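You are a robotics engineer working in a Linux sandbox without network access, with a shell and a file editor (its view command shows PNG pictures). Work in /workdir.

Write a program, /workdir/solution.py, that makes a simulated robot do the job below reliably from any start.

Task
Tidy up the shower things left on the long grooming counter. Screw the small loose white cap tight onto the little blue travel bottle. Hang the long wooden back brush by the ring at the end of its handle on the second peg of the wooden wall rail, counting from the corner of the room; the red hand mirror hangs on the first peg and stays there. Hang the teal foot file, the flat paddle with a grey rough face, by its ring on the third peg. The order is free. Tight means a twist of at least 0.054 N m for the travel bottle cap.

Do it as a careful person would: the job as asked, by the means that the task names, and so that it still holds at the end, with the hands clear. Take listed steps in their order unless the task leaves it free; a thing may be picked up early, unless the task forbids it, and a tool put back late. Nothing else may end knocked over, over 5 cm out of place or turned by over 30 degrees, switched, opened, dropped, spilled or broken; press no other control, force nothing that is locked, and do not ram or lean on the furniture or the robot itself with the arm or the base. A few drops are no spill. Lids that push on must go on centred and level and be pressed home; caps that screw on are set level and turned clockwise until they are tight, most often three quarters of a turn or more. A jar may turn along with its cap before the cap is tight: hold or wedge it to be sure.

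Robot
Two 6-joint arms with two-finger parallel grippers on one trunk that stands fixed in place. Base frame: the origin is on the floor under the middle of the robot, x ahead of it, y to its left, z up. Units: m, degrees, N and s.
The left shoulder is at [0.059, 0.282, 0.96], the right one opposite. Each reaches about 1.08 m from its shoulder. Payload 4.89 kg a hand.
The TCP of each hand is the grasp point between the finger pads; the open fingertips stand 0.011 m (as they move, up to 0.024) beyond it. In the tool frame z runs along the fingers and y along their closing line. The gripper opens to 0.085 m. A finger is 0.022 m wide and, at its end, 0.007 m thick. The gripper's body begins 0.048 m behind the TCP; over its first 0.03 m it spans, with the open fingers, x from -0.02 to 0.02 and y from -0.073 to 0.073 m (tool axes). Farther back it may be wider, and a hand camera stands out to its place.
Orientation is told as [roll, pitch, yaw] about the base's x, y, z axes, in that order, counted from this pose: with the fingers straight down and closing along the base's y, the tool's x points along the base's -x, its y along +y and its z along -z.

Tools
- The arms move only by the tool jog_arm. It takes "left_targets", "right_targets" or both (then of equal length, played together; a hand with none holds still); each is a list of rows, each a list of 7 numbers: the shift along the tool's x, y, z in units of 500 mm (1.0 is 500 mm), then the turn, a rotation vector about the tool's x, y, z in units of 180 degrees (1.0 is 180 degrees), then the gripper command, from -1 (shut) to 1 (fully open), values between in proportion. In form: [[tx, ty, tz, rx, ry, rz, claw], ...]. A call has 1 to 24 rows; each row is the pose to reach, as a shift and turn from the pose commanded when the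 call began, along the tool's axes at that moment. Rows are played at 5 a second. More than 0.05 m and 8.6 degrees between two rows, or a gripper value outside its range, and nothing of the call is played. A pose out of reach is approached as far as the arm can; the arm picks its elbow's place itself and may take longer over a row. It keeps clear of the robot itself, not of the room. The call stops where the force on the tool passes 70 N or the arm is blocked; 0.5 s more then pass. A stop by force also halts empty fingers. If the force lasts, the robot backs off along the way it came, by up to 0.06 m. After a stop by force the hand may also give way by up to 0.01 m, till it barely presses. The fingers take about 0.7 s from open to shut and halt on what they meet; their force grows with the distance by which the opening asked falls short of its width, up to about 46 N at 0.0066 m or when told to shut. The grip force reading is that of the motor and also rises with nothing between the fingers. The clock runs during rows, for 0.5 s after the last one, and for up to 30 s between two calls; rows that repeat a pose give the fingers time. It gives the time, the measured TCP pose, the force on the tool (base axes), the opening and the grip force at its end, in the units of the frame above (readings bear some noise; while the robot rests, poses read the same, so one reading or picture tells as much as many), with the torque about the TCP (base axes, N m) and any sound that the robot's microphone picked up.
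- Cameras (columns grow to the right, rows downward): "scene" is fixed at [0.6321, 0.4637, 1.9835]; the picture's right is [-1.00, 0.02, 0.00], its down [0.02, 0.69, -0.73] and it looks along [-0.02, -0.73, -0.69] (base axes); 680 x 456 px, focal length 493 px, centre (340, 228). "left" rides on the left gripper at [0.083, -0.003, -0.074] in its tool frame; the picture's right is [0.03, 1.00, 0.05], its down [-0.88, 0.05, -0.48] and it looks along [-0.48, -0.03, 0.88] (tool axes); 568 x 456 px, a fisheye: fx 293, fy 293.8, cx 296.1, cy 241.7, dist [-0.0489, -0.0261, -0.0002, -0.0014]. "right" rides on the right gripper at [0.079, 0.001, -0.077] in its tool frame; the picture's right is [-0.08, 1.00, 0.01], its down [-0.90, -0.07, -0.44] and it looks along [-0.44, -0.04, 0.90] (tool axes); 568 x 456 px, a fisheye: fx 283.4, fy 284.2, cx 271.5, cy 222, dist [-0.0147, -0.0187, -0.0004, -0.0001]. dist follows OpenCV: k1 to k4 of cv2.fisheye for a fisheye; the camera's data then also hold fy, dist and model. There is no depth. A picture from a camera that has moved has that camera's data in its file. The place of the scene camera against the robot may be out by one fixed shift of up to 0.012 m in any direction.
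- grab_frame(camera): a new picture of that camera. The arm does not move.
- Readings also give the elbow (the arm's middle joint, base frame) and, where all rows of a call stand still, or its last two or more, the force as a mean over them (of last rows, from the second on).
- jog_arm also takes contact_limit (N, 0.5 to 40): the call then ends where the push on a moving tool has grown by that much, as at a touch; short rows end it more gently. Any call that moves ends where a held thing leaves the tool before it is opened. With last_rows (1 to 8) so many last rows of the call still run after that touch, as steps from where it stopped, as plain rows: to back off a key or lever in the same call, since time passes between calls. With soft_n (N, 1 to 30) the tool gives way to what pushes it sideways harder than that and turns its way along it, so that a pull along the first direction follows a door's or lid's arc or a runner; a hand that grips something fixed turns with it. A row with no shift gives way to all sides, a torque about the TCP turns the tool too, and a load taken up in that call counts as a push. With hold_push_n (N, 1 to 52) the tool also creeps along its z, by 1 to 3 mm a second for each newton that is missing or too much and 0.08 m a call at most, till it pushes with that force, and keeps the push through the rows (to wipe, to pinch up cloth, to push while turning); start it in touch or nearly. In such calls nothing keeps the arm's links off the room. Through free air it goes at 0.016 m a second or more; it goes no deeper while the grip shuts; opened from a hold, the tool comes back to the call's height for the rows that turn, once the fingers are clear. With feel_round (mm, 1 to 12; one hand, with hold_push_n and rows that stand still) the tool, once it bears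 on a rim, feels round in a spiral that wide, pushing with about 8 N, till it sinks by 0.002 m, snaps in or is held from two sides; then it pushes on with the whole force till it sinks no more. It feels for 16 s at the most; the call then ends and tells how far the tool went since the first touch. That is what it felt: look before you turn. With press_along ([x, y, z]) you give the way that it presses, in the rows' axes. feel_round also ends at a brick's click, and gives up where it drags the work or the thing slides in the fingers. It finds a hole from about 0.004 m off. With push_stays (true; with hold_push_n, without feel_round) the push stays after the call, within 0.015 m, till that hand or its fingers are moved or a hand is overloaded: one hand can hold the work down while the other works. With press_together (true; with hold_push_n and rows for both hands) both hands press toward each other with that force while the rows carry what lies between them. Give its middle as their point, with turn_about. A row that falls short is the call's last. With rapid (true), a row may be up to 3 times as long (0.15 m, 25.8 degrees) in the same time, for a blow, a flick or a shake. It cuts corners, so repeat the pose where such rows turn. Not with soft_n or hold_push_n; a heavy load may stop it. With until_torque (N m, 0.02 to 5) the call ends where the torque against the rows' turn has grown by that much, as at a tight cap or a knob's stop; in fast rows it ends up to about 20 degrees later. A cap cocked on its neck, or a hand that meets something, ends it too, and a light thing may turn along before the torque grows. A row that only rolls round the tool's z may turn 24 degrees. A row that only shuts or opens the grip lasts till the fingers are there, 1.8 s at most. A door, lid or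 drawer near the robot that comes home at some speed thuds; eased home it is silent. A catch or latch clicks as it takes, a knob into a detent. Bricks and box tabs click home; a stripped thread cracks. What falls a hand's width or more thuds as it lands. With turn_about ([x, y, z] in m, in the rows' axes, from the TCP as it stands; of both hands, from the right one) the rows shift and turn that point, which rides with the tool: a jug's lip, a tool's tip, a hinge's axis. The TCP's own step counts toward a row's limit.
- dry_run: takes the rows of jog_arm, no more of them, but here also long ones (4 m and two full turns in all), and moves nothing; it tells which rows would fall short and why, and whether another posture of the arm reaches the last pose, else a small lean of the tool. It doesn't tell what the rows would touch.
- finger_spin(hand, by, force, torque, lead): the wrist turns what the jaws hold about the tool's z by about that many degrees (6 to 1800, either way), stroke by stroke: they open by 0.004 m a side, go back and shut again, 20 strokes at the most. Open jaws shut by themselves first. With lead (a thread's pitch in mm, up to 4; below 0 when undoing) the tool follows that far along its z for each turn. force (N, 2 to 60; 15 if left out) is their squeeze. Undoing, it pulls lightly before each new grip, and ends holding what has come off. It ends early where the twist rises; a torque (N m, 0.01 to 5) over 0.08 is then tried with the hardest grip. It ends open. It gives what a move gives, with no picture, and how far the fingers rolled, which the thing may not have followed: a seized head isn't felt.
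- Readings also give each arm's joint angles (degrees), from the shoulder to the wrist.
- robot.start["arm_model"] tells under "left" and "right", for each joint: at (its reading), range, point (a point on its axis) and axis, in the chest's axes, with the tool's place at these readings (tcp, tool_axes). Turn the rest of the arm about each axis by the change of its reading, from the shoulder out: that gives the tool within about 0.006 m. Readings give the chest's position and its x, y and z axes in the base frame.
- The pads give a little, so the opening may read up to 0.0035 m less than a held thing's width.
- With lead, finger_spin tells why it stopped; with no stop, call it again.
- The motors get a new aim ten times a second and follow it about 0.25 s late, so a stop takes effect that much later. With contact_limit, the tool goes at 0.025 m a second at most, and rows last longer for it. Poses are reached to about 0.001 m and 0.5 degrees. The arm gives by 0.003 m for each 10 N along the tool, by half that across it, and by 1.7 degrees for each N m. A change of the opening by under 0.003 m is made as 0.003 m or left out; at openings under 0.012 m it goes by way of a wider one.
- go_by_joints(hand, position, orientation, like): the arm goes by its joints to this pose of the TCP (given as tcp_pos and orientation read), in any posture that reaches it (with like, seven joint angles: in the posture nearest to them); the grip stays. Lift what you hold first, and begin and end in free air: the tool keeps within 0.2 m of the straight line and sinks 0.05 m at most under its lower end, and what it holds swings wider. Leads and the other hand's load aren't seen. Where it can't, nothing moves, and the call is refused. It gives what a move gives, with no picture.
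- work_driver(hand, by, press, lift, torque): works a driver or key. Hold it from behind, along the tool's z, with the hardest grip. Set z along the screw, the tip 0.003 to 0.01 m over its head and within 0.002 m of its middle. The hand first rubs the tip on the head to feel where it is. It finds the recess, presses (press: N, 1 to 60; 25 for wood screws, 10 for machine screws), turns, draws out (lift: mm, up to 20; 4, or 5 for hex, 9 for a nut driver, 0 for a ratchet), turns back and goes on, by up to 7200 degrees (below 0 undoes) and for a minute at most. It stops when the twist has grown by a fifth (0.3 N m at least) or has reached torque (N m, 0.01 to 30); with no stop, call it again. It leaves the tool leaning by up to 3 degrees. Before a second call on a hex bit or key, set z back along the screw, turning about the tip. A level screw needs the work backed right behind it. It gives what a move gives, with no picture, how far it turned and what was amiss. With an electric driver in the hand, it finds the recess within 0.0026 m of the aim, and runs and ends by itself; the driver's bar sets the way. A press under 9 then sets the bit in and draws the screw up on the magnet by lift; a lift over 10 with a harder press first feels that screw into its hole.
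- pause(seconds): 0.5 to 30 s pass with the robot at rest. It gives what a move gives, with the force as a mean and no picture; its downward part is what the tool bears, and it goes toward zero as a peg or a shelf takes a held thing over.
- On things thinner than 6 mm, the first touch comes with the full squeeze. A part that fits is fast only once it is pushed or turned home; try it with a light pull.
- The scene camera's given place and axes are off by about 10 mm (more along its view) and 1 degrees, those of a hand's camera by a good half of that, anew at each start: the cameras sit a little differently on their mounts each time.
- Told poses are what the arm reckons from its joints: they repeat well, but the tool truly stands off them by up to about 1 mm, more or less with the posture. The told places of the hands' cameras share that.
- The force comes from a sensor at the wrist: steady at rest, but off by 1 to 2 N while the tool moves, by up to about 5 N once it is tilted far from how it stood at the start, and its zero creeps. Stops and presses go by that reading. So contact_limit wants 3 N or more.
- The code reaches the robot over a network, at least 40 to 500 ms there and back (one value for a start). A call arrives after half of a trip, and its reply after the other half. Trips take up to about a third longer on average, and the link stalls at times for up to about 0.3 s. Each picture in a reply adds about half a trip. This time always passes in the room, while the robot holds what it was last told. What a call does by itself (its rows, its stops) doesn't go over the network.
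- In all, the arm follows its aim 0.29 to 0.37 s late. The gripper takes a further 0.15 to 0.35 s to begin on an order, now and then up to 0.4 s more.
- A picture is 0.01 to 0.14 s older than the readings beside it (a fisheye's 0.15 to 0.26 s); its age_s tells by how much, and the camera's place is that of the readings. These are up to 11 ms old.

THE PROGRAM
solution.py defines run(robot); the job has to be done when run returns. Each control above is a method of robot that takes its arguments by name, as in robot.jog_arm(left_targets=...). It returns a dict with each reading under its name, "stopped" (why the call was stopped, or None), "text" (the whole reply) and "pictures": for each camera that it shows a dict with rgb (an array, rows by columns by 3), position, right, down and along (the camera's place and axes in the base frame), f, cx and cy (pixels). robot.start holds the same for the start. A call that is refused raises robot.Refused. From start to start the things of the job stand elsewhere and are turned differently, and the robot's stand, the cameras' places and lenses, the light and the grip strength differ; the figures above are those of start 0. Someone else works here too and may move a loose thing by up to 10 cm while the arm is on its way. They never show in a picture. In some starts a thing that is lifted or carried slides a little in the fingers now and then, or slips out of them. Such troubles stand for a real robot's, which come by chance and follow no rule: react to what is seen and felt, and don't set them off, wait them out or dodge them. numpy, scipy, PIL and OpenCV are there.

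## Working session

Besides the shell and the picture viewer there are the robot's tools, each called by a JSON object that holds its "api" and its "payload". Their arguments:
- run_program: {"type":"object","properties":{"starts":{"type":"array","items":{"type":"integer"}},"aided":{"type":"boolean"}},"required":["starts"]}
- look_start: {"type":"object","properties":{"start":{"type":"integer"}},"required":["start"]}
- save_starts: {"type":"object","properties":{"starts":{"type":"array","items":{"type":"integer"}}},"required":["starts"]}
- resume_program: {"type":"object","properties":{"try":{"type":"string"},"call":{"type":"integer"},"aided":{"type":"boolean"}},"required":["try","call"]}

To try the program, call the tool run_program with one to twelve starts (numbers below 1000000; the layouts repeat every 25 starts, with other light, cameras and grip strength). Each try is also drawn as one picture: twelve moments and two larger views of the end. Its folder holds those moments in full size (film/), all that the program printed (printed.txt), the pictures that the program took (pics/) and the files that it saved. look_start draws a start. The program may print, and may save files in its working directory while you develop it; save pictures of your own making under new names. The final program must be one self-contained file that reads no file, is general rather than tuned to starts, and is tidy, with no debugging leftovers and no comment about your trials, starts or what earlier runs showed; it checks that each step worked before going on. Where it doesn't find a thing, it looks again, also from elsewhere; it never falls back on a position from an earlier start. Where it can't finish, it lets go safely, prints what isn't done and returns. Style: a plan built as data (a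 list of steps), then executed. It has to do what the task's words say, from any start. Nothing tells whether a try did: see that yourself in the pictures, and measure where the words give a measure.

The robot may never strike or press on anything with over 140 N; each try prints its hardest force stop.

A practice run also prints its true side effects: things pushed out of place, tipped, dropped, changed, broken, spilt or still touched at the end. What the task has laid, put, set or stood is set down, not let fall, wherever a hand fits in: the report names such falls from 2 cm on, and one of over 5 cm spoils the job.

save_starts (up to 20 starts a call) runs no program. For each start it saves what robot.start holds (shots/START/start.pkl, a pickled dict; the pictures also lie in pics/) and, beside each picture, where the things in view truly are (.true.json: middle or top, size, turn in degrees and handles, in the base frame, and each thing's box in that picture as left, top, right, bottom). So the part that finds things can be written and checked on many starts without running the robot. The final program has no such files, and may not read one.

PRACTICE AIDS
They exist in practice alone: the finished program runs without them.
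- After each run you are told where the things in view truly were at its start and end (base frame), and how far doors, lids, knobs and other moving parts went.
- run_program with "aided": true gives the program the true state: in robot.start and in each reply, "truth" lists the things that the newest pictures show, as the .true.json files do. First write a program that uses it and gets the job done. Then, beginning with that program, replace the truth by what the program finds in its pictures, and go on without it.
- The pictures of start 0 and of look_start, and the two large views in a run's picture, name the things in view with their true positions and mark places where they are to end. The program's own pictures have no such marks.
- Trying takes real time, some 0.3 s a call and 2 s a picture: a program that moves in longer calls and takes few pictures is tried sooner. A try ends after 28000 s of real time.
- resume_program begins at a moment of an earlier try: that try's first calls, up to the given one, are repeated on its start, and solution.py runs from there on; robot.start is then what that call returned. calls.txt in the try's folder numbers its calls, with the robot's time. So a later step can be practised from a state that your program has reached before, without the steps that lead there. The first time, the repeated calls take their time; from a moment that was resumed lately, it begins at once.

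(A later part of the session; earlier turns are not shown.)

{"api": "run_program", "payload": {"starts": [0,1,2,5,6,7,8,9,10,11,12,13], "aided": true}}

```text
start 0: the program ran to its end; ended at 1535 s after 767 calls; force stops 0; side effects: none; picture: runs/024_start0/film.png
truly, at the start (base frame, m): travel shampoo bottle middle [0.861, -0.082, 0.898], turned 27.0 degrees; back brush middle [0.866, -0.389, 0.87], turned -89.0 degrees; second peg top [0.962, -0.682, 1.342], turned 176.0 degrees; pumice foot file middle [0.697, -0.367, 0.862], turned -105.0 degrees; third peg top [0.853, -0.674, 1.342], turned 176.0 degrees
truly, at the end (base frame, m): travel shampoo bottle middle [0.86, -0.084, 0.898], turned 26.0 degrees; back brush middle [1.012, -0.57, 0.891], turned 102.0 degrees; second peg top [0.962, -0.682, 1.342], turned 176.0 degrees; pumice foot file middle [0.852, -0.673, 1.248], turned 176.0 degrees; third peg top [0.853, -0.674, 1.342], turned 176.0 degrees; hand mirror middle [1.072, -0.691, 1.244], turned 142.0 degrees; curling iron clamp middle [0.944, -0.53, 0.896], turned to -0.0 degrees (shut 0.0, open 22.0); curling iron middle [0.944, -0.543, 0.873], turned -94.0 degrees
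truly, parts that move: curling iron clamp turns from 0 (shut) to 22 (open) degrees: -0 at the start, -0 to -0 on the way, -0 at the end; curling iron switch slides from 0 (shut) to 12 (open) mm: 0 at the start, 0 to 0 on the way, 0 at the end; right counter top drawer slides from 0 (shut) to 504 (open) mm: 0 at the start, 0 to 0 on the way, 0 at the end; sensor soap dispenser lid turns from 0 (shut) to 100 (open) degrees: -0 at the start, -0 to -0 on the way, -0 at the end; battery tester test button slides from 0 (shut) to 3 (open) mm: -0 at the start, -0 to -0 on the way, -0 at the end; nail lamp start button slides from 0 (shut) to 3 (open) mm: -0 at the start, -0 to -0 on the way, -0 at the end; electric toothbrush power button slides from 0 (shut) to 3 (open) mm: -0 at the start, -0 to -0 on the way, -0 at the end
faults [('back brush', 'n<0.25 and z>0.3')]
feel the counter's height: the counter was felt at another height than it was seen
hang the back brush: stopped in row 6 (right hand): the held thing left the tool; the commanded pose is now the measured one
hang the back brush: INJECTED drop at 0.29 0.25 0.34
hang the back brush: the back brush is not to be seen
hang the back brush: the back brush is not to be seen
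hang the back brush: the back brush is not to be seen
hang the back brush: the back brush is not to be seen
hang the back brush: the back brush is not to be seen
hang the back brush: the back brush is not to be seen
hang the foot file: stopped in row 5 (right hand): the held thing left the tool; the commanded pose is now the measured one
hang the foot file: stopped in row 7 (right hand): the held thing left the tool; the commanded pose is now the measured one
hang the foot file: stopped in row 8 (right hand): the held thing left the tool; the commanded pose is now the measured one
hang the foot file: stopped in row 6 (right hand): the held thing left the tool; the commanded pose is now the measured one
hang the foot file: stopped in row 7 (right hand): the held thing left the tool; the commanded pose is now the measured one
hang the foot file: stopped in row 14 (right hand): the held thing left the tool; the commanded pose is now the measured one
hang the foot file: stopped in row 5 (right hand): the held thing left the tool; the commanded pose is now the measured one
Not done: hang the back brush, see that the back brush still hangs

start 1: the program ran to its end; ended at 880 s after 473 calls; force stops 0; side effects: none; picture: runs/024_start1/film.png
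truly, at the start (base frame, m): travel shampoo bottle middle [0.618, -0.284, 0.908], turned 146.0 degrees; back brush middle [0.807, -0.26, 0.88], turned -90.0 degrees; second peg top [0.934, -0.544, 1.352], turned 179.0 degrees; pumice foot file middle [0.708, -0.304, 0.872], turned -78.0 degrees; third peg top [0.824, -0.542, 1.352], turned 179.0 degrees
truly, at the end (base frame, m): travel shampoo bottle middle [0.616, -0.285, 0.908], turned 145.0 degrees; back brush middle [0.94, -0.387, 0.876], turned -82.0 degrees; second peg top [0.934, -0.544, 1.352], turned 179.0 degrees; pumice foot file middle [0.826, -0.537, 1.259], turned 41.0 degrees; third peg top [0.824, -0.542, 1.352], turned 179.0 degrees; hand mirror middle [1.044, -0.547, 1.254], turned 145.0 degrees; travel bottle cap middle [0.616, -0.285, 0.946], turned 71.0 degrees; curling iron clamp middle [0.892, -0.394, 0.906], turned to -0.0 degrees (shut 0.0, open 22.0); curling iron middle [0.894, -0.407, 0.884], turned -83.0 degrees; curling iron switch middle [0.906, -0.505, 0.902], slid to 0.0 (shut 0.0, open 0.012); rechargeable battery middle [0.971, -0.335, 0.893], turned -134.0 degrees; rechargeable battery middle [0.968, -0.289, 0.893], turned -111.0 degrees
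truly, parts that move: curling iron clamp turns from 0 (shut) to 22 (open) degrees: -0 at the start, -0 to -0 on the way, -0 at the end; curling iron switch slides from 0 (shut) to 12 (open) mm: 0 at the start, 0 to 0 on the way, 0 at the end; right counter top drawer slides from 0 (shut) to 504 (open) mm: 81.1 at the start, 81.1 to 81.1 on the way, 81.1 at the end; battery tester test button slides from 0 (shut) to 3 (open) mm: -0 at the start, -0 to -0 on the way, -0 at the end; nail lamp start button slides from 0 (shut) to 3 (open) mm: -0 at the start, -0 to -0 on the way, -0 at the end; electric toothbrush power button slides from 0 (shut) to 3 (open) mm: -0 at the start, -0 to -0 on the way, -0 at the end; sensor soap dispenser lid turns from 0 (shut) to 100 (open) degrees: -0 at the start, -0 to -0 on the way, -0 at the end
faults [('back brush', 'n<0.14 and z>0.3')]
hang the back brush: INJECTED drop at 0.31 0.13 0.41
hang the back brush: the back brush is not to be seen
hang the back brush: the back brush is not to be seen
hang the back brush: the fingers met something beside the back brush
hang the back brush: the fingers met something beside the back brush
hang the back brush: the fingers met something beside the back brush
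hang the back brush: the fingers met something beside the back brush
hang the back brush: the fingers met something beside the back brush
hang the foot file: the fingers met something beside the foot file
Not done: hang the back brush, see that the back brush still hangs

start 2: the program ran to its end; ended at 848 s after 504 calls; force stops 0; side effects: foot file was dropped, not set down; picture: runs/024_start2/film.png
truly, at the start (base frame, m): travel shampoo bottle middle [0.409, -0.428, 0.908], turned 112.0 degrees; back brush middle [0.399, -0.705, 0.88], turned -143.0 degrees; second peg top [0.321, -0.991, 1.351], turned 140.0 degrees; pumice foot file middle [0.321, -0.645, 0.872], turned -143.0 degrees; third peg top [0.236, -0.921, 1.351], turned 140.0 degrees
truly, at the end (base frame, m): travel shampoo bottle middle [0.41, -0.428, 0.908], turned 112.0 degrees; back brush middle [0.329, -0.982, 1.191], turned -128.0 degrees; second peg top [0.321, -0.991, 1.351], turned 140.0 degrees; pumice foot file middle [0.307, -0.895, 0.872], turned 52.0 degrees; third peg top [0.236, -0.921, 1.351], turned 140.0 degrees; hand mirror middle [0.405, -1.062, 1.254], turned 106.0 degrees; curling iron clamp middle [0.395, -0.857, 0.906], turned to -0.0 degrees (shut 0.0, open 22.0); nail lamp start button middle [0.58, -0.947, 0.966], slid to -0.0 (shut 0.0, open 0.003); curling iron middle [0.387, -0.866, 0.883], turned -130.0 degrees; rechargeable battery middle [0.498, -0.897, 0.893], turned -130.0 degrees; rechargeable battery middle [0.517, -0.874, 0.893], turned -130.0 degrees; rechargeable battery middle [0.536, -0.851, 0.893], turned -130.0 degrees; battery tester test button middle [0.426, -0.979, 0.886], slid to -0.0 (shut 0.0, open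 0.003); battery tester middle [0.452, -0.976, 0.883], turned -130.0 degrees; gel nail tip stand middle [0.569, -0.796, 0.883], turned -40.0 degrees; nail lamp middle [0.632, -0.931, 0.916], turned -130.0 degrees
truly, parts that move: curling iron clamp turns from 0 (shut) to 22 (open) degrees: -0 at the start, -0 to -0 on the way, -0 at the end; curling iron switch slides from 0 (shut) to 12 (open) mm: 0 at the start, 0 to 0 on the way, 0 at the end; right counter top drawer slides from 0 (shut) to 504 (open) mm: 0 at the start, 0 to 0 on the way, 0 at the end; battery tester test button slides from 0 (shut) to 3 (open) mm: -0 at the start, -0 to -0 on the way, -0 at the end; nail lamp start button slides from 0 (shut) to 3 (open) mm: -0 at the start, -0 to -0 on the way, -0 at the end; electric toothbrush power button slides from 0 (shut) to 3 (open) mm: -0 at the start, -0 to -0 on the way, -0 at the end; sensor soap dispenser lid turns from 0 (shut) to 100 (open) degrees: -0 at the start, -0 to -0 on the way, -0 at the end
faults [('foot file', 'n<0.25 and z>0.3')]
hang the foot file: stopped in row 6 (right hand): the held thing left the tool; the commanded pose is now the measured one
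hang the foot file: stopped in row 7 (right hand): the held thing left the tool; the commanded pose is now the measured one
hang the foot file: stopped in row 5 (right hand): the held thing left the tool; the commanded pose is now the measured one
hang the foot file: the foot file is not where it was
hang the foot file: stopped in row 5 (right hand): the held thing left the tool; the commanded pose is now the measured one
hang the foot file: stopped in row 6 (right hand): the held thing left the tool; the commanded pose is now the measured one
hang the foot file: stopped in row 10 (right hand): the held thing left the tool; the commanded pose is now the measured one
hang the foot file: INJECTED drop at 0.20 0.24 0.38
Not done: hang the foot file, see that the foot file still hangs

start 5: the program ran to its end; ended at 531 s after 300 calls; force stops 0; side effects: none; picture: runs/024_start5/film.png
truly, at the start (base frame, m): travel shampoo bottle middle [0.695, -0.186, 0.901], turned 20.0 degrees; back brush middle [0.88, -0.268, 0.873], turned -98.0 degrees; second peg top [1.024, -0.531, 1.344], turned -178.0 degrees; pumice foot file middle [0.75, -0.281, 0.865], turned -140.0 degrees; third peg top [0.914, -0.535, 1.344], turned -178.0 degrees
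truly, at the end (base frame, m): travel shampoo bottle middle [0.695, -0.184, 0.901], turned 26.0 degrees; back brush middle [1.025, -0.524, 1.184], turned -7.0 degrees; second peg top [1.024, -0.531, 1.344], turned -178.0 degrees; pumice foot file middle [0.913, -0.533, 1.251], turned 172.0 degrees; third peg top [0.914, -0.535, 1.344], turned -178.0 degrees; hand mirror middle [1.134, -0.527, 1.247], turned 148.0 degrees; curling iron clamp middle [0.989, -0.381, 0.899], turned to -0.0 degrees (shut 0.0, open 22.0); travel bottle cap middle [0.695, -0.184, 0.938], turned 164.0 degrees; curling iron switch middle [0.993, -0.492, 0.894], slid to 0.0 (shut 0.0, open 0.012); curling iron middle [0.989, -0.394, 0.876], turned -88.0 degrees
truly, parts that move: curling iron clamp turns from 0 (shut) to 22 (open) degrees: -0 at the start, -0 to -0 on the way, -0 at the end; curling iron switch slides from 0 (shut) to 12 (open) mm: 0 at the start, 0 to 0 on the way, 0 at the end; right counter top drawer slides from 0 (shut) to 504 (open) mm: 0 at the start, 0 to 0 on the way, 0 at the end; battery tester test button slides from 0 (shut) to 3 (open) mm: -0 at the start, -0 to -0 on the way, -0 at the end; nail lamp start button slides from 0 (shut) to 3 (open) mm: -0 at the start, -0 to -0 on the way, -0 at the end; electric toothbrush power button slides from 0 (shut) to 3 (open) mm: -0 at the start, -0 to -0 on the way, -0 at the end; sensor soap dispenser lid turns from 0 (shut) to 100 (open) degrees: -0 at the start, -0 to -0 on the way, -0 at the end
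faults [('topple', 100)]
screw the cap on: stopped in row 12 (right hand): the held thing left the tool; the commanded pose is now the measured one
All done.

start 6: the program ran to its end; ended at 1623 s after 753 calls; force stops 0; side effects: none; picture: runs/024_start6/film.png
truly, at the start (base frame, m): travel shampoo bottle middle [0.602, -0.308, 0.892], turned 85.0 degrees; back brush middle [0.764, -0.351, 0.864], turned -98.0 degrees; second peg top [0.858, -0.627, 1.335], turned 174.0 degrees; pumice foot file middle [0.667, -0.369, 0.856], turned -84.0 degrees; third peg top [0.749, -0.616, 1.335], turned 174.0 degrees
truly, at the end (base frame, m): travel shampoo bottle middle [0.602, -0.307, 0.892], turned 82.0 degrees; back brush middle [0.858, -0.635, 1.175], turned 60.0 degrees; second peg top [0.858, -0.627, 1.335], turned 174.0 degrees; pumice foot file middle [0.748, -0.615, 1.242], turned 154.0 degrees; third peg top [0.749, -0.616, 1.335], turned 174.0 degrees; hand mirror middle [0.968, -0.638, 1.238], turned 140.0 degrees; travel bottle cap middle [0.602, -0.307, 0.929], turned 32.0 degrees; curling iron clamp middle [0.846, -0.474, 0.89], turned to -0.0 degrees (shut 0.0, open 22.0); curling iron switch middle [0.834, -0.584, 0.885], slid to 0.0 (shut 0.0, open 0.012); curling iron middle [0.844, -0.486, 0.867], turned -96.0 degrees
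truly, parts that move: curling iron clamp turns from 0 (shut) to 22 (open) degrees: -0 at the start, -0 to -0 on the way, -0 at the end; curling iron switch slides from 0 (shut) to 12 (open) mm: 0 at the start, 0 to 0 on the way, 0 at the end; right counter top drawer slides from 0 (shut) to 504 (open) mm: 0 at the start, 0 to 0 on the way, 0 at the end; battery tester test button slides from 0 (shut) to 3 (open) mm: -0 at the start, -0 to -0 on the way, -0 at the end; nail lamp start button slides from 0 (shut) to 3 (open) mm: -0 at the start, -0 to -0 on the way, -0 at the end; electric toothbrush power button slides from 0 (shut) to 3 (open) mm: -0 at the start, -0 to -0 on the way, -0 at the end; sensor soap dispenser lid turns from 0 (shut) to 100 (open) degrees: -0 at the start, -0 to -0 on the way, -0 at the end
faults [('back brush', 'n<0.2 and z>0.3'), ('cap', 'held and z<0.125')]
hang the back brush: INJECTED drop at 0.27 0.19 0.41
recover: the right arm has no clear way
hang the back brush: the right arm has no clear way
hang the foot file: stopped in row 5 (right hand): the held thing left the tool; the commanded pose is now the measured one
hang the foot file: the fingers met something beside the foot file
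hang the foot file: the fingers met something beside the foot file
hang the foot file: the fingers met something beside the foot file
hang the foot file: the foot file cannot be reached
hang the foot file: stopped in row 5 (right hand): the held thing left the tool; the commanded pose is now the measured one
screw the cap on: INJECTED drop at 0.05 0.34 0.12
All done.

start 7: the program ran to its end; ended at 1127 s after 644 calls; force stops 0; side effects: none; picture: runs/024_start7/film.png
truly, at the start (base frame, m): travel shampoo bottle middle [0.755, -0.017, 0.893], turned -165.0 degrees; back brush middle [0.747, -0.328, 0.865], turned -90.0 degrees; second peg top [0.879, -0.611, 1.337], turned 179.0 degrees; pumice foot file middle [0.608, -0.346, 0.857], turned 88.0 degrees; third peg top [0.769, -0.609, 1.337], turned 179.0 degrees
truly, at the end (base frame, m): travel shampoo bottle middle [0.752, -0.02, 0.893], turned -167.0 degrees; back brush middle [0.879, -0.61, 1.176], turned -77.0 degrees; second peg top [0.879, -0.611, 1.337], turned 179.0 degrees; pumice foot file middle [0.697, -0.193, 0.857], turned 89.0 degrees; third peg top [0.769, -0.609, 1.337], turned 179.0 degrees; hand mirror middle [0.989, -0.614, 1.239], turned 145.0 degrees; curling iron clamp middle [0.846, -0.435, 0.891], turned to -0.0 degrees (shut 0.0, open 22.0); nail lamp start button middle [1.055, -0.415, 0.952], slid to -0.0 (shut 0.0, open 0.003); curling iron middle [0.846, -0.448, 0.868], turned -89.0 degrees; rechargeable battery middle [0.96, -0.428, 0.878], turned -91.0 degrees; rechargeable battery middle [0.96, -0.398, 0.878], turned -91.0 degrees; rechargeable battery middle [0.961, -0.368, 0.878], turned -91.0 degrees; battery tester test button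 middle [0.954, -0.536, 0.872], slid to -0.0 (shut 0.0, open 0.003); battery tester middle [0.972, -0.519, 0.868], turned -91.0 degrees; gel nail tip stand middle [0.938, -0.304, 0.868], turned 13.0 degrees; nail lamp middle [1.086, -0.371, 0.902], turned -91.0 degrees
truly, parts that move: curling iron clamp turns from 0 (shut) to 22 (open) degrees: -0 at the start, -0 to -0 on the way, -0 at the end; curling iron switch slides from 0 (shut) to 12 (open) mm: 0 at the start, 0 to 0 on the way, 0 at the end; right counter top drawer slides from 0 (shut) to 504 (open) mm: 0 at the start, 0 to 0 on the way, 0 at the end; battery tester test button slides from 0 (shut) to 3 (open) mm: -0 at the start, -0 to -0 on the way, -0 at the end; nail lamp start button slides from 0 (shut) to 3 (open) mm: -0 at the start, -0 to -0 on the way, -0 at the end; electric toothbrush power button slides from 0 (shut) to 3 (open) mm: -0 at the start, -0 to -0 on the way, -0 at the end; sensor soap dispenser lid turns from 0 (shut) to 100 (open) degrees: -0 at the start, -0 to -0 on the way, -0 at the end
faults [('foot file', 'n<0.14 and z>0.3')]
hang the back brush: the right arm has no clear way
recover: stopped in row 5 (right hand): the held thing left the tool; the commanded pose is now the measured one
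hang the back brush: the right arm has no clear way
hang the foot file: stopped in row 5 (right hand): the held thing left the tool; the commanded pose is now the measured one
hang the foot file: the fingers met something beside the foot file
hang the foot file: the fingers met something beside the foot file
hang the foot file: the fingers met something beside the foot file
hang the foot file: row 21 steps farther than a row can; nothing moved
BUG
hang the foot file: the fingers met something beside the foot file
hang the foot file: stopped in row 5 (right hand): the held thing left the tool; the commanded pose is now the measured one
hang the foot file: stopped in row 12 (right hand): the held thing left the tool; the commanded pose is now the measured one
Not done: hang the foot file, see that the foot file still hangs

start 8: the program ran to its end; ended at 739 s after 422 calls; force stops 0; side effects: none; picture: runs/024_start8/film.png
truly, at the start (base frame, m): travel shampoo bottle middle [0.652, 0.213, 0.902], turned 9.0 degrees; back brush middle [0.847, -0.149, 0.874], turned -94.0 degrees; second peg top [1.01, -0.4, 1.345], turned -173.0 degrees; pumice foot file middle [0.755, -0.162, 0.866], turned -76.0 degrees; third peg top [0.901, -0.413, 1.345], turned -173.0 degrees
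truly, at the end (base frame, m): travel shampoo bottle middle [0.653, 0.212, 0.902], turned 9.0 degrees; back brush middle [1.013, -0.404, 1.186], turned -81.0 degrees; second peg top [1.01, -0.4, 1.345], turned -173.0 degrees; pumice foot file middle [0.902, -0.413, 1.252], turned 7.0 degrees; third peg top [0.901, -0.413, 1.345], turned -173.0 degrees; hand mirror middle [1.119, -0.387, 1.248], turned 153.0 degrees; curling iron clamp middle [0.963, -0.253, 0.9], turned to -0.0 degrees (shut 0.0, open 22.0); curling iron middle [0.964, -0.266, 0.877], turned -83.0 degrees; travel bottle cap middle [0.653, 0.212, 0.94], turned 11.0 degrees
truly, parts that move: curling iron clamp turns from 0 (shut) to 22 (open) degrees: -0 at the start, -0 to -0 on the way, -0 at the end; curling iron switch slides from 0 (shut) to 12 (open) mm: 0 at the start, 0 to 0 on the way, 0 at the end; right counter top drawer slides from 0 (shut) to 504 (open) mm: 73.9 at the start, 73.9 to 73.9 on the way, 73.9 at the end; battery tester test button slides from 0 (shut) to 3 (open) mm: -0 at the start, -0 to -0 on the way, -0 at the end; nail lamp start button slides from 0 (shut) to 3 (open) mm: -0 at the start, -0 to -0 on the way, -0 at the end; electric toothbrush power button slides from 0 (shut) to 3 (open) mm: -0 at the start, -0 to -0 on the way, -0 at the end; sensor soap dispenser lid turns from 0 (shut) to 100 (open) degrees: -0 at the start, -0 to -0 on the way, -0 at the end
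faults [('back brush', '-120<yaw<0 and z>0.18'), ('cap', 'z>0.1')]
hang the back brush: INJECTED drop at 0.10 0.40 0.19
screw the cap on: INJECTED drop at 0.09 0.56 0.11
All done.

start 9: the program ran to its end; ended at 890 s after 458 calls; force stops 0; side effects: none; picture: runs/024_start9/film.png
truly, at the start (base frame, m): travel shampoo bottle middle [0.569, -0.34, 0.902], turned 36.0 degrees; back brush middle [0.753, -0.274, 0.874], turned -89.0 degrees; second peg top [0.87, -0.564, 1.346], turned 179.0 degrees; pumice foot file middle [0.639, -0.348, 0.866], turned -89.0 degrees; third peg top [0.76, -0.562, 1.346], turned 179.0 degrees
truly, at the end (base frame, m): travel shampoo bottle middle [0.602, -0.317, 0.902], turned 44.0 degrees; back brush middle [0.87, -0.557, 1.185], turned -165.0 degrees; second peg top [0.87, -0.564, 1.346], turned 179.0 degrees; pumice foot file middle [0.76, -0.558, 1.252], turned 179.0 degrees; third peg top [0.76, -0.562, 1.346], turned 179.0 degrees; hand mirror middle [0.98, -0.566, 1.248], turned 145.0 degrees; travel bottle cap middle [0.602, -0.317, 0.94], turned 8.0 degrees; curling iron clamp middle [0.843, -0.412, 0.9], turned to -0.0 degrees (shut 0.0, open 22.0); curling iron switch middle [0.842, -0.523, 0.896], slid to 0.0 (shut 0.0, open 0.012); curling iron middle [0.843, -0.425, 0.877], turned -91.0 degrees
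truly, parts that move: curling iron clamp turns from 0 (shut) to 22 (open) degrees: -0 at the start, -0 to -0 on the way, -0 at the end; curling iron switch slides from 0 (shut) to 12 (open) mm: 0 at the start, 0 to 0 on the way, 0 at the end; right counter top drawer slides from 0 (shut) to 504 (open) mm: 0 at the start, 0 to 0 on the way, 0 at the end; battery tester test button slides from 0 (shut) to 3 (open) mm: -0 at the start, -0 to -0 on the way, -0 at the end; nail lamp start button slides from 0 (shut) to 3 (open) mm: -0 at the start, -0 to -0 on the way, -0 at the end; electric toothbrush power button slides from 0 (shut) to 3 (open) mm: -0 at the start, -0 to -0 on the way, -0 at the end; sensor soap dispenser lid turns from 0 (shut) to 100 (open) degrees: -0 at the start, -0 to -0 on the way, -0 at the end
faults [('foot file', 'n<0.2 and z>0.3'), ('topple', 30)]
hang the foot file: INJECTED drop at 0.16 0.19 0.43
recover: stopped in row 3 (right hand): the held thing left the tool; the commanded pose is now the measured one
hang the foot file: the fingers met something beside the foot file
screw the cap on: stopped in row 5 (right hand): the held thing left the tool; the commanded pose is now the measured one
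All done.

start 10: the program ran to its end; ended at 799 s after 460 calls; force stops 0; side effects: none; picture: runs/024_start10/film.png
truly, at the start (base frame, m): travel shampoo bottle middle [0.679, -0.208, 0.905], turned 104.0 degrees; back brush middle [0.729, -0.401, 0.877], turned -84.0 degrees; second peg top [0.825, -0.679, 1.348], turned 174.0 degrees; pumice foot file middle [0.606, -0.348, 0.869], turned -111.0 degrees; third peg top [0.716, -0.667, 1.348], turned 174.0 degrees
truly, at the end (base frame, m): travel shampoo bottle middle [0.68, -0.208, 0.905], turned 104.0 degrees; back brush middle [0.754, -0.186, 0.872], turned 84.0 degrees; second peg top [0.825, -0.679, 1.348], turned 174.0 degrees; pumice foot file middle [0.716, -0.664, 1.255], turned 174.0 degrees; third peg top [0.716, -0.667, 1.348], turned 174.0 degrees; hand mirror middle [0.935, -0.691, 1.251], turned 140.0 degrees; curling iron clamp middle [0.813, -0.525, 0.903], turned to -0.0 degrees (shut 0.0, open 22.0); curling iron switch middle [0.798, -0.635, 0.898], slid to 0.0 (shut 0.0, open 0.012); curling iron middle [0.812, -0.537, 0.88], turned -98.0 degrees; travel bottle cap middle [0.68, -0.208, 0.943], turned 122.0 degrees
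truly, parts that move: curling iron clamp turns from 0 (shut) to 22 (open) degrees: -0 at the start, -0 to -0 on the way, -0 at the end; curling iron switch slides from 0 (shut) to 12 (open) mm: 0 at the start, 0 to 0 on the way, 0 at the end; battery tester test button slides from 0 (shut) to 3 (open) mm: -0 at the start, -0 to -0 on the way, -0 at the end; nail lamp start button slides from 0 (shut) to 3 (open) mm: -0 at the start, -0 to -0 on the way, -0 at the end; electric toothbrush power button slides from 0 (shut) to 3 (open) mm: -0 at the start, -0 to -0 on the way, -0 at the end; right counter top drawer slides from 0 (shut) to 504 (open) mm: 0 at the start, 0 to 0 on the way, 0 at the end; sensor soap dispenser lid turns from 0 (shut) to 100 (open) degrees: -0 at the start, -0 to -0 on the way, -0 at the end
faults [('back brush', 'n<0.3 and z>0.28')]
hang the back brush: INJECTED drop at 0.26 0.28 0.29
hang the back brush: there is no bare place on the counter
hang the back brush: there is no bare place on the counter
hang the back brush: there is no bare place on the counter
hang the back brush: there is no bare place on the counter
hang the back brush: there is no bare place on the counter
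hang the back brush: there is no bare place on the counter
hang the back brush: there is no bare place on the counter
Not done: hang the back brush, see that the back brush still hangs

start 11: the program ran to its end; ended at 608 s after 301 calls; force stops 0; side effects: none; picture: runs/024_start11/film.png
truly, at the start (base frame, m): travel shampoo bottle middle [0.852, -0.189, 0.907], turned -3.0 degrees; back brush middle [0.743, -0.314, 0.879], turned -102.0 degrees; second peg top [0.841, -0.601, 1.35], turned 173.0 degrees; pumice foot file middle [0.564, -0.354, 0.871], turned -104.0 degrees; third peg top [0.731, -0.588, 1.35], turned 173.0 degrees
truly, at the end (base frame, m): travel shampoo bottle middle [0.852, -0.189, 0.907], turned 6.0 degrees; back brush middle [0.84, -0.602, 1.189], turned 178.0 degrees; second peg top [0.841, -0.601, 1.35], turned 173.0 degrees; pumice foot file middle [0.732, -0.583, 1.256], turned 173.0 degrees; third peg top [0.731, -0.588, 1.35], turned 173.0 degrees; hand mirror middle [0.95, -0.615, 1.252], turned 139.0 degrees; curling iron clamp middle [0.83, -0.448, 0.905], turned to -0.0 degrees (shut 0.0, open 22.0); curling iron switch middle [0.817, -0.558, 0.9], slid to 0.0 (shut 0.0, open 0.012); curling iron middle [0.829, -0.46, 0.882], turned -97.0 degrees; travel bottle cap middle [0.852, -0.189, 0.944], turned 123.0 degrees
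truly, parts that move: curling iron clamp turns from 0 (shut) to 22 (open) degrees: -0 at the start, -0 to -0 on the way, -0 at the end; curling iron switch slides from 0 (shut) to 12 (open) mm: 0 at the start, 0 to 0 on the way, 0 at the end; right counter top drawer slides from 0 (shut) to 504 (open) mm: 0 at the start, 0 to 0 on the way, 0 at the end; battery tester test button slides from 0 (shut) to 3 (open) mm: -0 at the start, -0 to -0 on the way, -0 at the end; nail lamp start button slides from 0 (shut) to 3 (open) mm: -0 at the start, -0 to -0 on the way, -0 at the end; electric toothbrush power button slides from 0 (shut) to 3 (open) mm: -0 at the start, -0 to -0 on the way, -0 at the end
faults [('foot file', 'n<0.3 and z>0.28')]
hang the foot file: INJECTED drop at 0.21 0.29 0.32
hang the foot file: stopped in row 6 (right hand): the held thing left the tool; the commanded pose is now the measured one
All done.

start 12: the program ran to its end; ended at 1161 s after 604 calls; force stops 0; side effects: none; picture: runs/024_start12/film.png
truly, at the start (base frame, m): travel shampoo bottle middle [0.719, 0.081, 0.893], turned -80.0 degrees; back brush middle [0.888, -0.229, 0.865], turned -94.0 degrees; second peg top [1.044, -0.494, 1.336], turned -175.0 degrees; pumice foot file middle [0.774, -0.291, 0.857], turned -110.0 degrees; third peg top [0.934, -0.504, 1.336], turned -175.0 degrees
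truly, at the end (base frame, m): travel shampoo bottle middle [0.72, 0.081, 0.893], turned -78.0 degrees; back brush middle [1.043, -0.479, 1.176], turned -6.0 degrees; second peg top [1.044, -0.494, 1.336], turned -175.0 degrees; pumice foot file middle [0.936, -0.509, 1.243], turned 5.0 degrees; third peg top [0.934, -0.504, 1.336], turned -175.0 degrees; hand mirror middle [1.153, -0.484, 1.239], turned 151.0 degrees; curling iron clamp middle [1.001, -0.346, 0.891], turned to -0.0 degrees (shut 0.0, open 22.0); curling iron switch middle [1.011, -0.456, 0.886], slid to 0.0 (shut 0.0, open 0.012); curling iron middle [1.003, -0.358, 0.868], turned -85.0 degrees
truly, parts that move: curling iron clamp turns from 0 (shut) to 22 (open) degrees: -0 at the start, -0 to -0 on the way, -0 at the end; nail lamp start button slides from 0 (shut) to 3 (open) mm: -0 at the start, -0 to -0 on the way, -0 at the end; curling iron switch slides from 0 (shut) to 12 (open) mm: 0 at the start, 0 to 0 on the way, 0 at the end; right counter top drawer slides from 0 (shut) to 504 (open) mm: 0 at the start, 0 to 0 on the way, 0 at the end; battery tester test button slides from 0 (shut) to 3 (open) mm: -0 at the start, -0 to -0 on the way, -0 at the end; electric toothbrush power button slides from 0 (shut) to 3 (open) mm: -0 at the start, -0 to -0 on the way, -0 at the end; makeup mirror light button slides from 0 (shut) to 3 (open) mm: -0 at the start, -0 to -0 on the way, -0 at the end; sensor soap dispenser lid turns from 0 (shut) to 100 (open) degrees: -0 at the start, -0 to -0 on the way, -0 at the end
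faults [('back brush', 'n<0.16 and z>0.3')]
hang the back brush: INJECTED drop at 0.29 0.16 0.41
hang the back brush: stopped in row 5 (right hand): the held thing left the tool; the commanded pose is now the measured one
hang the back brush: stopped in row 5 (right hand): the held thing left the tool; the commanded pose is now the measured one
hang the back brush: row 10 steps farther than a row can; nothing moved
BUG
recover: row 10 steps farther than a row can; nothing moved
BUG
hang the back brush: stopped in row 7 (right hand): the held thing left the tool; the commanded pose is now the measured one
hang the foot file: stopped in row 11 (right hand): the held thing left the tool; the commanded pose is now the measured one
All done.

start 13: the program ran to its end; ended at 761 s after 392 calls; force stops 0; side effects: none; picture: runs/024_start13/film.png
truly, at the start (base frame, m): travel shampoo bottle middle [0.85, -0.088, 0.897], turned -46.0 degrees; back brush middle [0.879, -0.379, 0.869], turned -95.0 degrees; second peg top [1.015, -0.644, 1.34], turned -177.0 degrees; pumice foot file middle [0.728, -0.414, 0.861], turned -60.0 degrees; third peg top [0.905, -0.649, 1.34], turned -177.0 degrees
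truly, at the end (base frame, m): travel shampoo bottle middle [0.849, -0.09, 0.897], turned -48.0 degrees; back brush middle [1.018, -0.657, 1.18], turned -66.0 degrees; second peg top [1.015, -0.644, 1.34], turned -177.0 degrees; pumice foot file middle [0.904, -0.652, 1.247], turned -177.0 degrees; third peg top [0.905, -0.649, 1.34], turned -177.0 degrees; hand mirror middle [1.125, -0.64, 1.243], turned 149.0 degrees; curling iron clamp middle [0.98, -0.494, 0.895], turned to -0.0 degrees (shut 0.0, open 22.0); curling iron middle [0.98, -0.507, 0.872], turned -87.0 degrees; rechargeable battery middle [1.082, -0.456, 0.881], turned -87.0 degrees
truly, parts that move: curling iron clamp turns from 0 (shut) to 22 (open) degrees: -0 at the start, -0 to -0 on the way, -0 at the end; curling iron switch slides from 0 (shut) to 12 (open) mm: 0 at the start, 0 to 0 on the way, 0 at the end; right counter top drawer slides from 0 (shut) to 504 (open) mm: 0 at the start, 0 to 0 on the way, 0 at the end; battery tester test button slides from 0 (shut) to 3 (open) mm: -0 at the start, -0 to -0 on the way, -0 at the end; nail lamp start button slides from 0 (shut) to 3 (open) mm: -0 at the start, -0 to -0 on the way, -0 at the end; electric toothbrush power button slides from 0 (shut) to 3 (open) mm: -0 at the start, -0 to -0 on the way, -0 at the end; sensor soap dispenser lid turns from 0 (shut) to 100 (open) degrees: -0 at the start, -0 to -0 on the way, -0 at the end
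faults [('foot file', 'n<0.16 and z>0.3'), ('cap', 'held')]
hang the foot file: INJECTED drop at 0.21 0.15 0.43
screw the cap on: INJECTED drop at 0.19 0.62 0.14
All done.
```

```bash
cd /workdir/runs; grep -n -B7 "hang the foot file: stopped" 024_start2/log.txt | grep -v "TRUE.*\(bottle\|brush\)" | cut -c1-210 | head -48
```

```text
112-103 172.9 hang>pick_by_handle>take r  [338.4, -632.0, 943.3] q6 83.5 F [-0.5, -0.1, 0.4] Mz 0.01 w 0.0355 0.2 
113-105 PIC pick_by_handle>take>confirm
114-   = fit FILE [386.2, -596.0, 873.0] yaw 36.6 size 1.003 support 0.82 in hand [60.0, -0.4, 70.1] 0.0s
115-106 177.5 hang>pick_by_handle>take r {'contact_limit': 5} [337.9, -632.1, 892.6] q6 83.5 F [0.0, 0.2, 0.5] Mz 0.0 w 0.0355 0.1 
116-107 179.2 pick_by_handle>take>grip r  [338.0, -632.2, 892.6] q6 83.5 F [0.1, 0.1, 0.7] Mz 0.0 w 0.0172 64.1 
117-108 180.8 pick_by_handle>rise>glide r  [338.3, -631.3, 948.1] q6 83.6 F [-0.6, -0.4, -0.3] Mz -0.01 w 0.0 51.7 stopped in row 6 (right hand): the held thing left the tool
118-      TRUE foot file [321.0, -645.0, 872.0] (-145.0, 0) in hand [-22.6, 0.8, 75.9]
119:!!!! hang the foot file: stopped in row 6 (right hand): the held thing left the tool; the commanded pose is now the measured one
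--
152-148 243.2 hang>pick_by_handle>take r  [338.9, -633.1, 943.3] q6 85.2 F [0.1, -0.1, 0.4] Mz -0.01 w 0.0359 0.0 
153-150 PIC pick_by_handle>take>confirm
154-   = fit FILE [387.8, -598.5, 873.0] yaw 35.2 size 1.004 support 0.83 in hand [59.6, -0.6, 70.6] 0.0s
155-151 247.8 hang>pick_by_handle>take r {'contact_limit': 5} [338.8, -632.9, 892.3] q6 85.2 F [0.1, -0.3, 0.4] Mz 0.0 w 0.0359 0.0 
156-152 249.3 pick_by_handle>take>grip r  [338.8, -632.8, 892.5] q6 85.2 F [-0.3, 0.0, 0.5] Mz 0.01 w 0.0168 64.3 
157-153 251.1 pick_by_handle>rise>glide r  [339.3, -632.9, 962.4] q6 85.3 F [0.3, 0.3, -0.6] Mz -0.02 w 0.0 49.6 heard: thud | stopped in row 7 (right hand): the held thing left the tool
158-      TRUE foot file [328.0, -639.0, 872.0] (-148.0, 0) in hand [-12.9, -1.3, 90.4]
159:!!!! hang the foot file: stopped in row 7 (right hand): the held thing left the tool; the commanded pose is now the measured one
--
192-195 PIC pick_by_handle>take>confirm
193-   = fit FILE [398.1, -596.4, 873.4] yaw 31.4 size 1.001 support 0.81 in hand [60.1, -0.0, 70.1] 0.0s
194-196 321.4 hang>pick_by_handle>take r {'contact_limit': 5} [347.9, -627.9, 893.5] q6 90.8 F [0.0, 0.0, 0.5] Mz 0.03 w 0.0363 0.1 
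195-197 322.9 pick_by_handle>take>grip r  [347.9, -628.0, 893.4] q6 90.8 F [0.3, -0.2, 0.5] Mz 0.03 w 0.0168 63.7 
196-      TRUE foot file [328.0, -639.0, 872.0] (-149.0, 0) in hand [-22.6, -0.5, 21.5]
197-198 324.3 pick_by_handle>rise>glide r  [347.7, -627.5, 943.1] q6 90.7 F [0.1, 0.1, -0.1] Mz 0.01 w 0.0 46.0 stopped in row 5 (right hand): the held thing left the tool
198-      TRUE foot file [329.0, -636.0, 872.0] (-150.0, 0) in hand [-20.1, -1.2, 71.2]
199:!!!! hang the foot file: stopped in row 5 (right hand): the held thing left the tool; the commanded pose is now the measured one
--
269-282 PIC pick_by_handle>take>confirm
270-   = fit FILE [420.2, -632.9, 873.1] yaw 41.5 size 1.001 support 0.80 in hand [59.2, -4.3, 70.7] 0.0s
271-283 461.3 hang>pick_by_handle>take r {'contact_limit': 5} [374.0, -671.1, 892.8] q6 79.9 F [0.3, -0.2, 0.2] Mz 0.01 w 0.0363 0.1 
272-284 463.0 pick_by_handle>take>grip r  [374.0, -671.1, 893.3] q6 79.8 F [0.8, -0.3, 1.3] Mz 0.01 w 0.0175 63.5 
273-      TRUE foot file [359.0, -687.0, 872.0] (-139.0, 0) in hand [-21.8, -0.3, 21.4]
274-285 464.4 pick_by_handle>rise>glide r  [373.9, -671.0, 936.4] q6 79.8 F [0.4, 0.3, -0.7] Mz 0.0 w 0.0 45.5 stopped in row 5 (right hand): the held thing left the tool
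275-      TRUE foot file [361.0, -687.0, 872.0] (-138.0, 0) in hand [-20.3, -3.4, 64.4]
276:!!!! hang the foot file: stopped in row 5 (right hand): the held thing left the tool; the commanded pose is now the measured one
--
308-325 528.2 hang>pick_by_handle>take r  [376.2, -670.8, 943.0] q6 79.4 F [0.5, 0.2, 0.5] Mz 0.02 w 0.0363 0.0 
309-327 PIC pick_by_handle>take>confirm
310-   = fit FILE [421.4, -632.3, 873.0] yaw 42.2 size 1.008 support 0.81 in hand [59.3, -5.0, 69.8] 0.0s
311-328 532.9 hang>pick_by_handle>take r {'contact_limit': 5} [376.2, -671.0, 892.9] q6 79.6 F [0.2, 0.4, 0.2] Mz 0.02 w 0.0363 0.0 
312-329 534.4 pick_by_handle>take>grip r  [376.2, -670.9, 893.4] q6 79.6 F [-0.2, 0.2, 2.1] Mz -0.02 w 0.0175 63.6 
313-330 536.1 pick_by_handle>rise>glide r  [375.8, -670.4, 956.4] q6 79.6 F [0.1, 0.0, 0.0] Mz 0.01 w 0.0 51.5 stopped in row 6 (right hand): the held thing left the tool
314-      TRUE foot file [366.0, -683.0, 872.0] (-137.0, 0) in hand [-15.1, -5.9, 84.3]
315:!!!! hang the foot file: stopped in row 6 (right hand): the held thing left the tool; the commanded pose is now the measured one
--
347-370 600.0 hang>pick_by_handle>take r  [381.2, -666.4, 943.7] q6 79.6 F [0.3, -0.1, 0.2] Mz 0.04 w 0.0359 0.1 
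348-372 PIC pick_by_handle>take>confirm
349-   = fit FILE [426.0, -627.9, 873.3] yaw 42.9 size 1.008 support 0.80 in hand [59.0, -5.1, 70.0] 0.0s
```

```bash
cd /workdir/runs && grep -n -A8 "def rise" ../dev/bak/p6_job.py; cat > ../dev/t36.py <<'E'
import glob,re,sys
for run in sys.argv[1:]:
    out=[]
    for d in sorted(glob.glob(f'/workdir/runs/{run}_start*'),key=lambda s:int(s.split('start')[1])):
        s='';
        for l in open(d+'/log.txt'):
            m=re.match(r'\d+ [\d.]+ (\S+) r .* w ([\d.]+) ([\d.]+)(.*)',l)
            if not m: continue
            w=float(m[2])
            if m[1].endswith('take>grip') : s+=' '+('?' if w<0.015 else 'F' if w<0.0185 else 'B' if 'handle' in m[1] or 'open' in m[1] else 'c' if w<0.024 else 'o')
            if 'left the tool' in m[4]: s+='!' if 'rise' in m[1] else '*'
        out.append(d.split('start')[1]+':'+s.replace(' ',''))
    print(run,'  '.join(out))
E
python3 ../dev/t36.py 018 019 020 021 022 023 024
```

```text
152:    def rise(self, height):
153-        """Takes the right hand up to a height over the counter, as straight as its reach allows."""
154-        tool = self.right.tool
155-        if tool[2, 3] < self.room[2, 3] + height - 0.005:
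156-            way = line(tool, shifted(tool, UP * (self.room[2, 3] + height - tool[2, 3])), 0.012)
157-            self.right.play([self.right.within_reach(step) for step in way])
158-
159-    def take(self, thing, grasp, opening, squeeze, width):
160-        """Comes down on a thing with the fingers at the opening, and checks that they shut on its width."""
018 0:BF*Fcccc  3:BFocccco
019 1:BFc  2:B!BF!F*c  5:BFc  12:BFc
020 3:BFoco  4:B?Foco  6:BFc  7:BF!F!Fc  8:BFc  9:BFc  10:BFc  11:BFc*  13:BFc  25:BFc  30:BF!Fc  37:BFc
021 8:BFcc  10:BFcc  13:BFcc
022 0:*  1:  2:!!*  5:  6:**  7:  8:  9:  10:  11:!*  12:*
023 26:??*?Fc  27:B!BFFFFc  28:BF!F!Fc  29:BFc  31:BFc  32:BFc  33:BFc  34:BFc  35:B?Fc  38:BFFFFc
024 0:B!BF!F!F*F!F*F*F!Fc  1:BFc  2:BF!F!F!F!F!F!Fc  5:BFo*oco  6:BBBF*FF!Fc  7:B*BF*FF!F*c  8:BBFcccccc  9:BF*Fc!cccc  10:BBFc  11:BFF!Fc  12:BBB!B!BBB!BBF!Fc  13:BFFcccc
```

```bash
cd /workdir/runs && cat > ../dev/t37.py <<'E'
import glob,re,sys,numpy as np
for run in sys.argv[1:]:
    for d in sorted(glob.glob(f'/workdir/runs/{run}_start*'),key=lambda s:int(s.split('start')[1])):
        ev=[]; held=None; t=0; w=0
        for l in open(d+'/log.txt'):
            m=re.match(r'\d+ ([\d.]+) (\S+) r .*?\[([-\d., ]+)\] q6.* w ([\d.]+) ([\d.]+)(.*)',l)
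            if m:
                t=float(m[1]); w=float(m[4]); z=float(m[3].split(',')[2])
                if held is None and 0.015<w<0.032 and float(m[5])>15 and 'grip' in m[2] and 'tighten' not in m[2]:
                    held=dict(t=t,z=z,p=None,k='file' if w<0.0185 else 'bottle' if w>0.024 else 'brush' if 'handle' in m[2] or 'open' in m[2] or 'hang' in m[2] else 'cap'); ev.append('|'+held['k'][:2])
                elif held and 'left the tool' in m[6]: ev.append('OUT@%.0fs'%(t-held['t'])); held=None
                elif held and float(m[5])<3: ev.append('(%.0fs)'%(t-held['t'])); held=None
            m=re.match(r'\s+TRUE (.*?) \[.*in hand \[(.*)\]',l)
            if m and held and m[1].endswith(held['k']):
                p=np.array(eval(m[2]))
                if held['p'] is None: ev.append('z%.0f'%p[2]); held['p']=p
                elif np.linalg.norm(p-held['p'])>2.5: ev.append('slid%s@%.0fs'%(np.round(p-held['p']).astype(int).tolist(),t-held['t'])); held['p']=p
        s=' '.join(ev).replace(', ',',')
        if 'OUT' in s or 'slid' in s: print(d[-11:].strip('/s'),s[:330])
E
python3 ../dev/t37.py 018 019 020 021 022 023 024
```

```text
018_start0 |br z12 slid[0,-1,7]@17s (31s) |fi z20 OUT@15s |fi z20 slid[-2,0,2]@12s (25s) |ca z20 slid[-1,0,4]@8s (77s) |ca z18 slid[1,1,5]@9s (78s) |ca z18 slid[0,0,-3]@12s (66s) |ca z19 slid[-1,0,-3]@56s (65s)
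019_start2 |br z14 OUT@2s |br z12 slid[-1,0,5]@10s (27s) |fi OUT@1s |fi z22 slid[-3,0,3]@19s OUT@21s |ca z20 slid[0,0,-3]@6s (43s)
019_start5 |br z12 slid[0,1,5]@10s (27s) |fi z21 slid[1,0,2]@11s (29s) |ca z19 (67s)
019_start12 |br z12 slid[-1,0,4]@16s (29s) |fi z21 (30s) |ca z19 (137s)
020_start7 |br z13 slid[-2,-2,4]@14s (26s) |fi OUT@1s |fi OUT@2s |fi z22 slid[-9,-2,4]@14s (26s) |ca z20 (52s)
020_start9 |br z14 slid[0,0,5]@6s slid[-1,1,6]@15s (29s) |fi z21 (29s) |ca z20 (43s)
020_start11 |br z14 slid[1,1,6]@10s (30s) |fi z22 slid[-1,0,5]@17s (31s) |ca z20 OUT@5s
020_start25 |br z14 slid[1,-1,4]@6s slid[-8,1,1]@17s (28s) |fi z21 (28s) |ca z-28 (141s)
020_start30 |br z13 slid[0,0,4]@6s slid[-1,0,3]@17s (27s) |fi z21 OUT@2s |fi z22 slid[-4,0,5]@17s (29s) |ca z19 (52s)
020_start37 |br z16 slid[-7,0,10]@16s (29s) |fi z20 slid[-2,0,2]@17s (30s) |ca z20 (36s)
022_start0 |ca (31s) |fi z20 (31s) |bo z11 OUT@12s
022_start1 |ca (16s) |fi z22 slid[3,-1,0]@10s (27s)
022_start2 |ca OUT@2s |ca (27s) |fi OUT@2s |fi z20 (22s) |ca z19 (13s) |ca z21 (11s) |ca z22 (10s) |ca z22 (10s) |ca z19 (44s)
022_start6 |ca (21s) |fi z22 slid[0,1,3]@17s slid[-4,0,0]@19s (32s) |ca z20 (31s) |fi (15s) |fi (12s) |fi OUT@3s |ca z16 OUT@6s |ca z22 (12s) |ca z20 (47s)
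022_start7 |ca (27s) |fi z21 (15s) |ca z20 (4s) |ca z23 slid[2,0,-2]@6s (10s) |ca z23 (10s) |ca z20 slid[0,-1,4]@4s (49s)
022_start11 |ca OUT@2s |ca (30s) |fi z22 slid[1,0,2]@7s OUT@15s |ca z20 (43s)
022_start12 |ca (29s) |fi z21 slid[-6,0,2]@17s (30s) |bo z10 slid[1,0,6]@3s (18s) |bo z17 OUT@4s |bo z17 (11s) |bo z23 (13s)
023_start27 |br z15 OUT@2s |br z13 slid[0,0,3]@10s (15s) |fi z21 (32s) |fi z21 (32s) |fi z21 (32s) |fi z21 (31s) |ca z20 (7s)
023_start28 |br z13 slid[0,0,7]@7s slid[0,0,3]@10s slid[0,-1,5]@15s (17s) |fi OUT@2s |fi z20 OUT@3s |fi z21 slid[0,0,2]@7s (17s) |ca z19 (8s)
023_start32 |br z12 slid[-1,0,4]@6s (15s) |fi z20 slid[1,0,2]@16s (19s) |ca z19 slid[-1,1,-47]@5s (8s)
023_start35 |br z13 slid[-1,-1,5]@15s (17s) |fi z21 (16s) |ca z19 (7s)
024_start0 |br OUT@2s |br z12 slid[0,0,4]@7s slid[0,0,4]@10s (18s) |fi z21 OUT@2s |fi OUT@2s |fi z20 OUT@6s |fi z21 OUT@2s |fi z20 OUT@14s |fi z20 OUT@7s |fi z20 OUT@2s |fi z20 (29s) |ca z19 (58s)
024_start1 |br z13 (18s) |fi z21 slid[2,-2,0]@9s (27s) |ca z18 (54s)
024_start2 |br z13 slid[0,0,7]@7s (27s) |fi OUT@2s |fi OUT@2s |fi z22 OUT@1s |fi z21 OUT@1s |fi OUT@2s |fi OUT@3s |fi z21 (16s) |ca (3s)
024_start5 |br z14 slid[1,-1,3]@6s (27s) |fi z21 slid[-4,0,2]@16s (28s) |bo z18 OUT@4s |bo z19 (11s) |ca z19 (37s) |bo z37 slid[0,1,3]@5s (8s)
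024_start6 |br z13 slid[0,1,5]@11s slid[-1,0,6]@17s (20s) |br z24 (26s) |br z27 slid[0,1,14]@17s (33s) |fi z22 OUT@24s |fi z14 (31s) |fi z20 OUT@2s |fi z20 slid[0,0,2]@11s slid[-3,0,2]@18s (32s) |ca z20 (32s)
024_start7 |br z14 slid[0,1,6]@6s slid[-2,-2,-1]@10s slid[2,1,1]@17s OUT@19s |br z13 slid[-2,1,3]@6s slid[-1,-2,8]@9s (26s) |fi z22 slid[-7,0,4]@14s OUT@16s |fi z16 (12s) |fi z15 OUT@2s |fi z11 OUT@19s |ca z20 (51s)
024_start9 |br z13 slid[0,0,4]@10s (29s) |fi z21 (19s) |fi z22 (28s) |ca z20 OUT@2s |ca z21 (11s) |ca z21 (12s) |ca z20 (12s) |ca z19 (42s)
024_start11 |br z14 slid[0,1,7]@10s (30s) |fi z25 (17s) |fi z22 OUT@2s |fi z20 (31s) |ca z20 (59s)
024_start12 |br z13 slid[-1,0,4]@7s (20s) |br z23 (32s) |br OUT@2s |br OUT@2s |br z13 (22s) |br z13 (24s) |br z-12 OUT@2s |br z2 (22s) |br z12 slid[0,0,3]@16s (29s) |fi OUT@3s |fi z21 slid[0,0,3]@11s slid[-4,0,2]@17s (30s) |ca z19 (39s)
```

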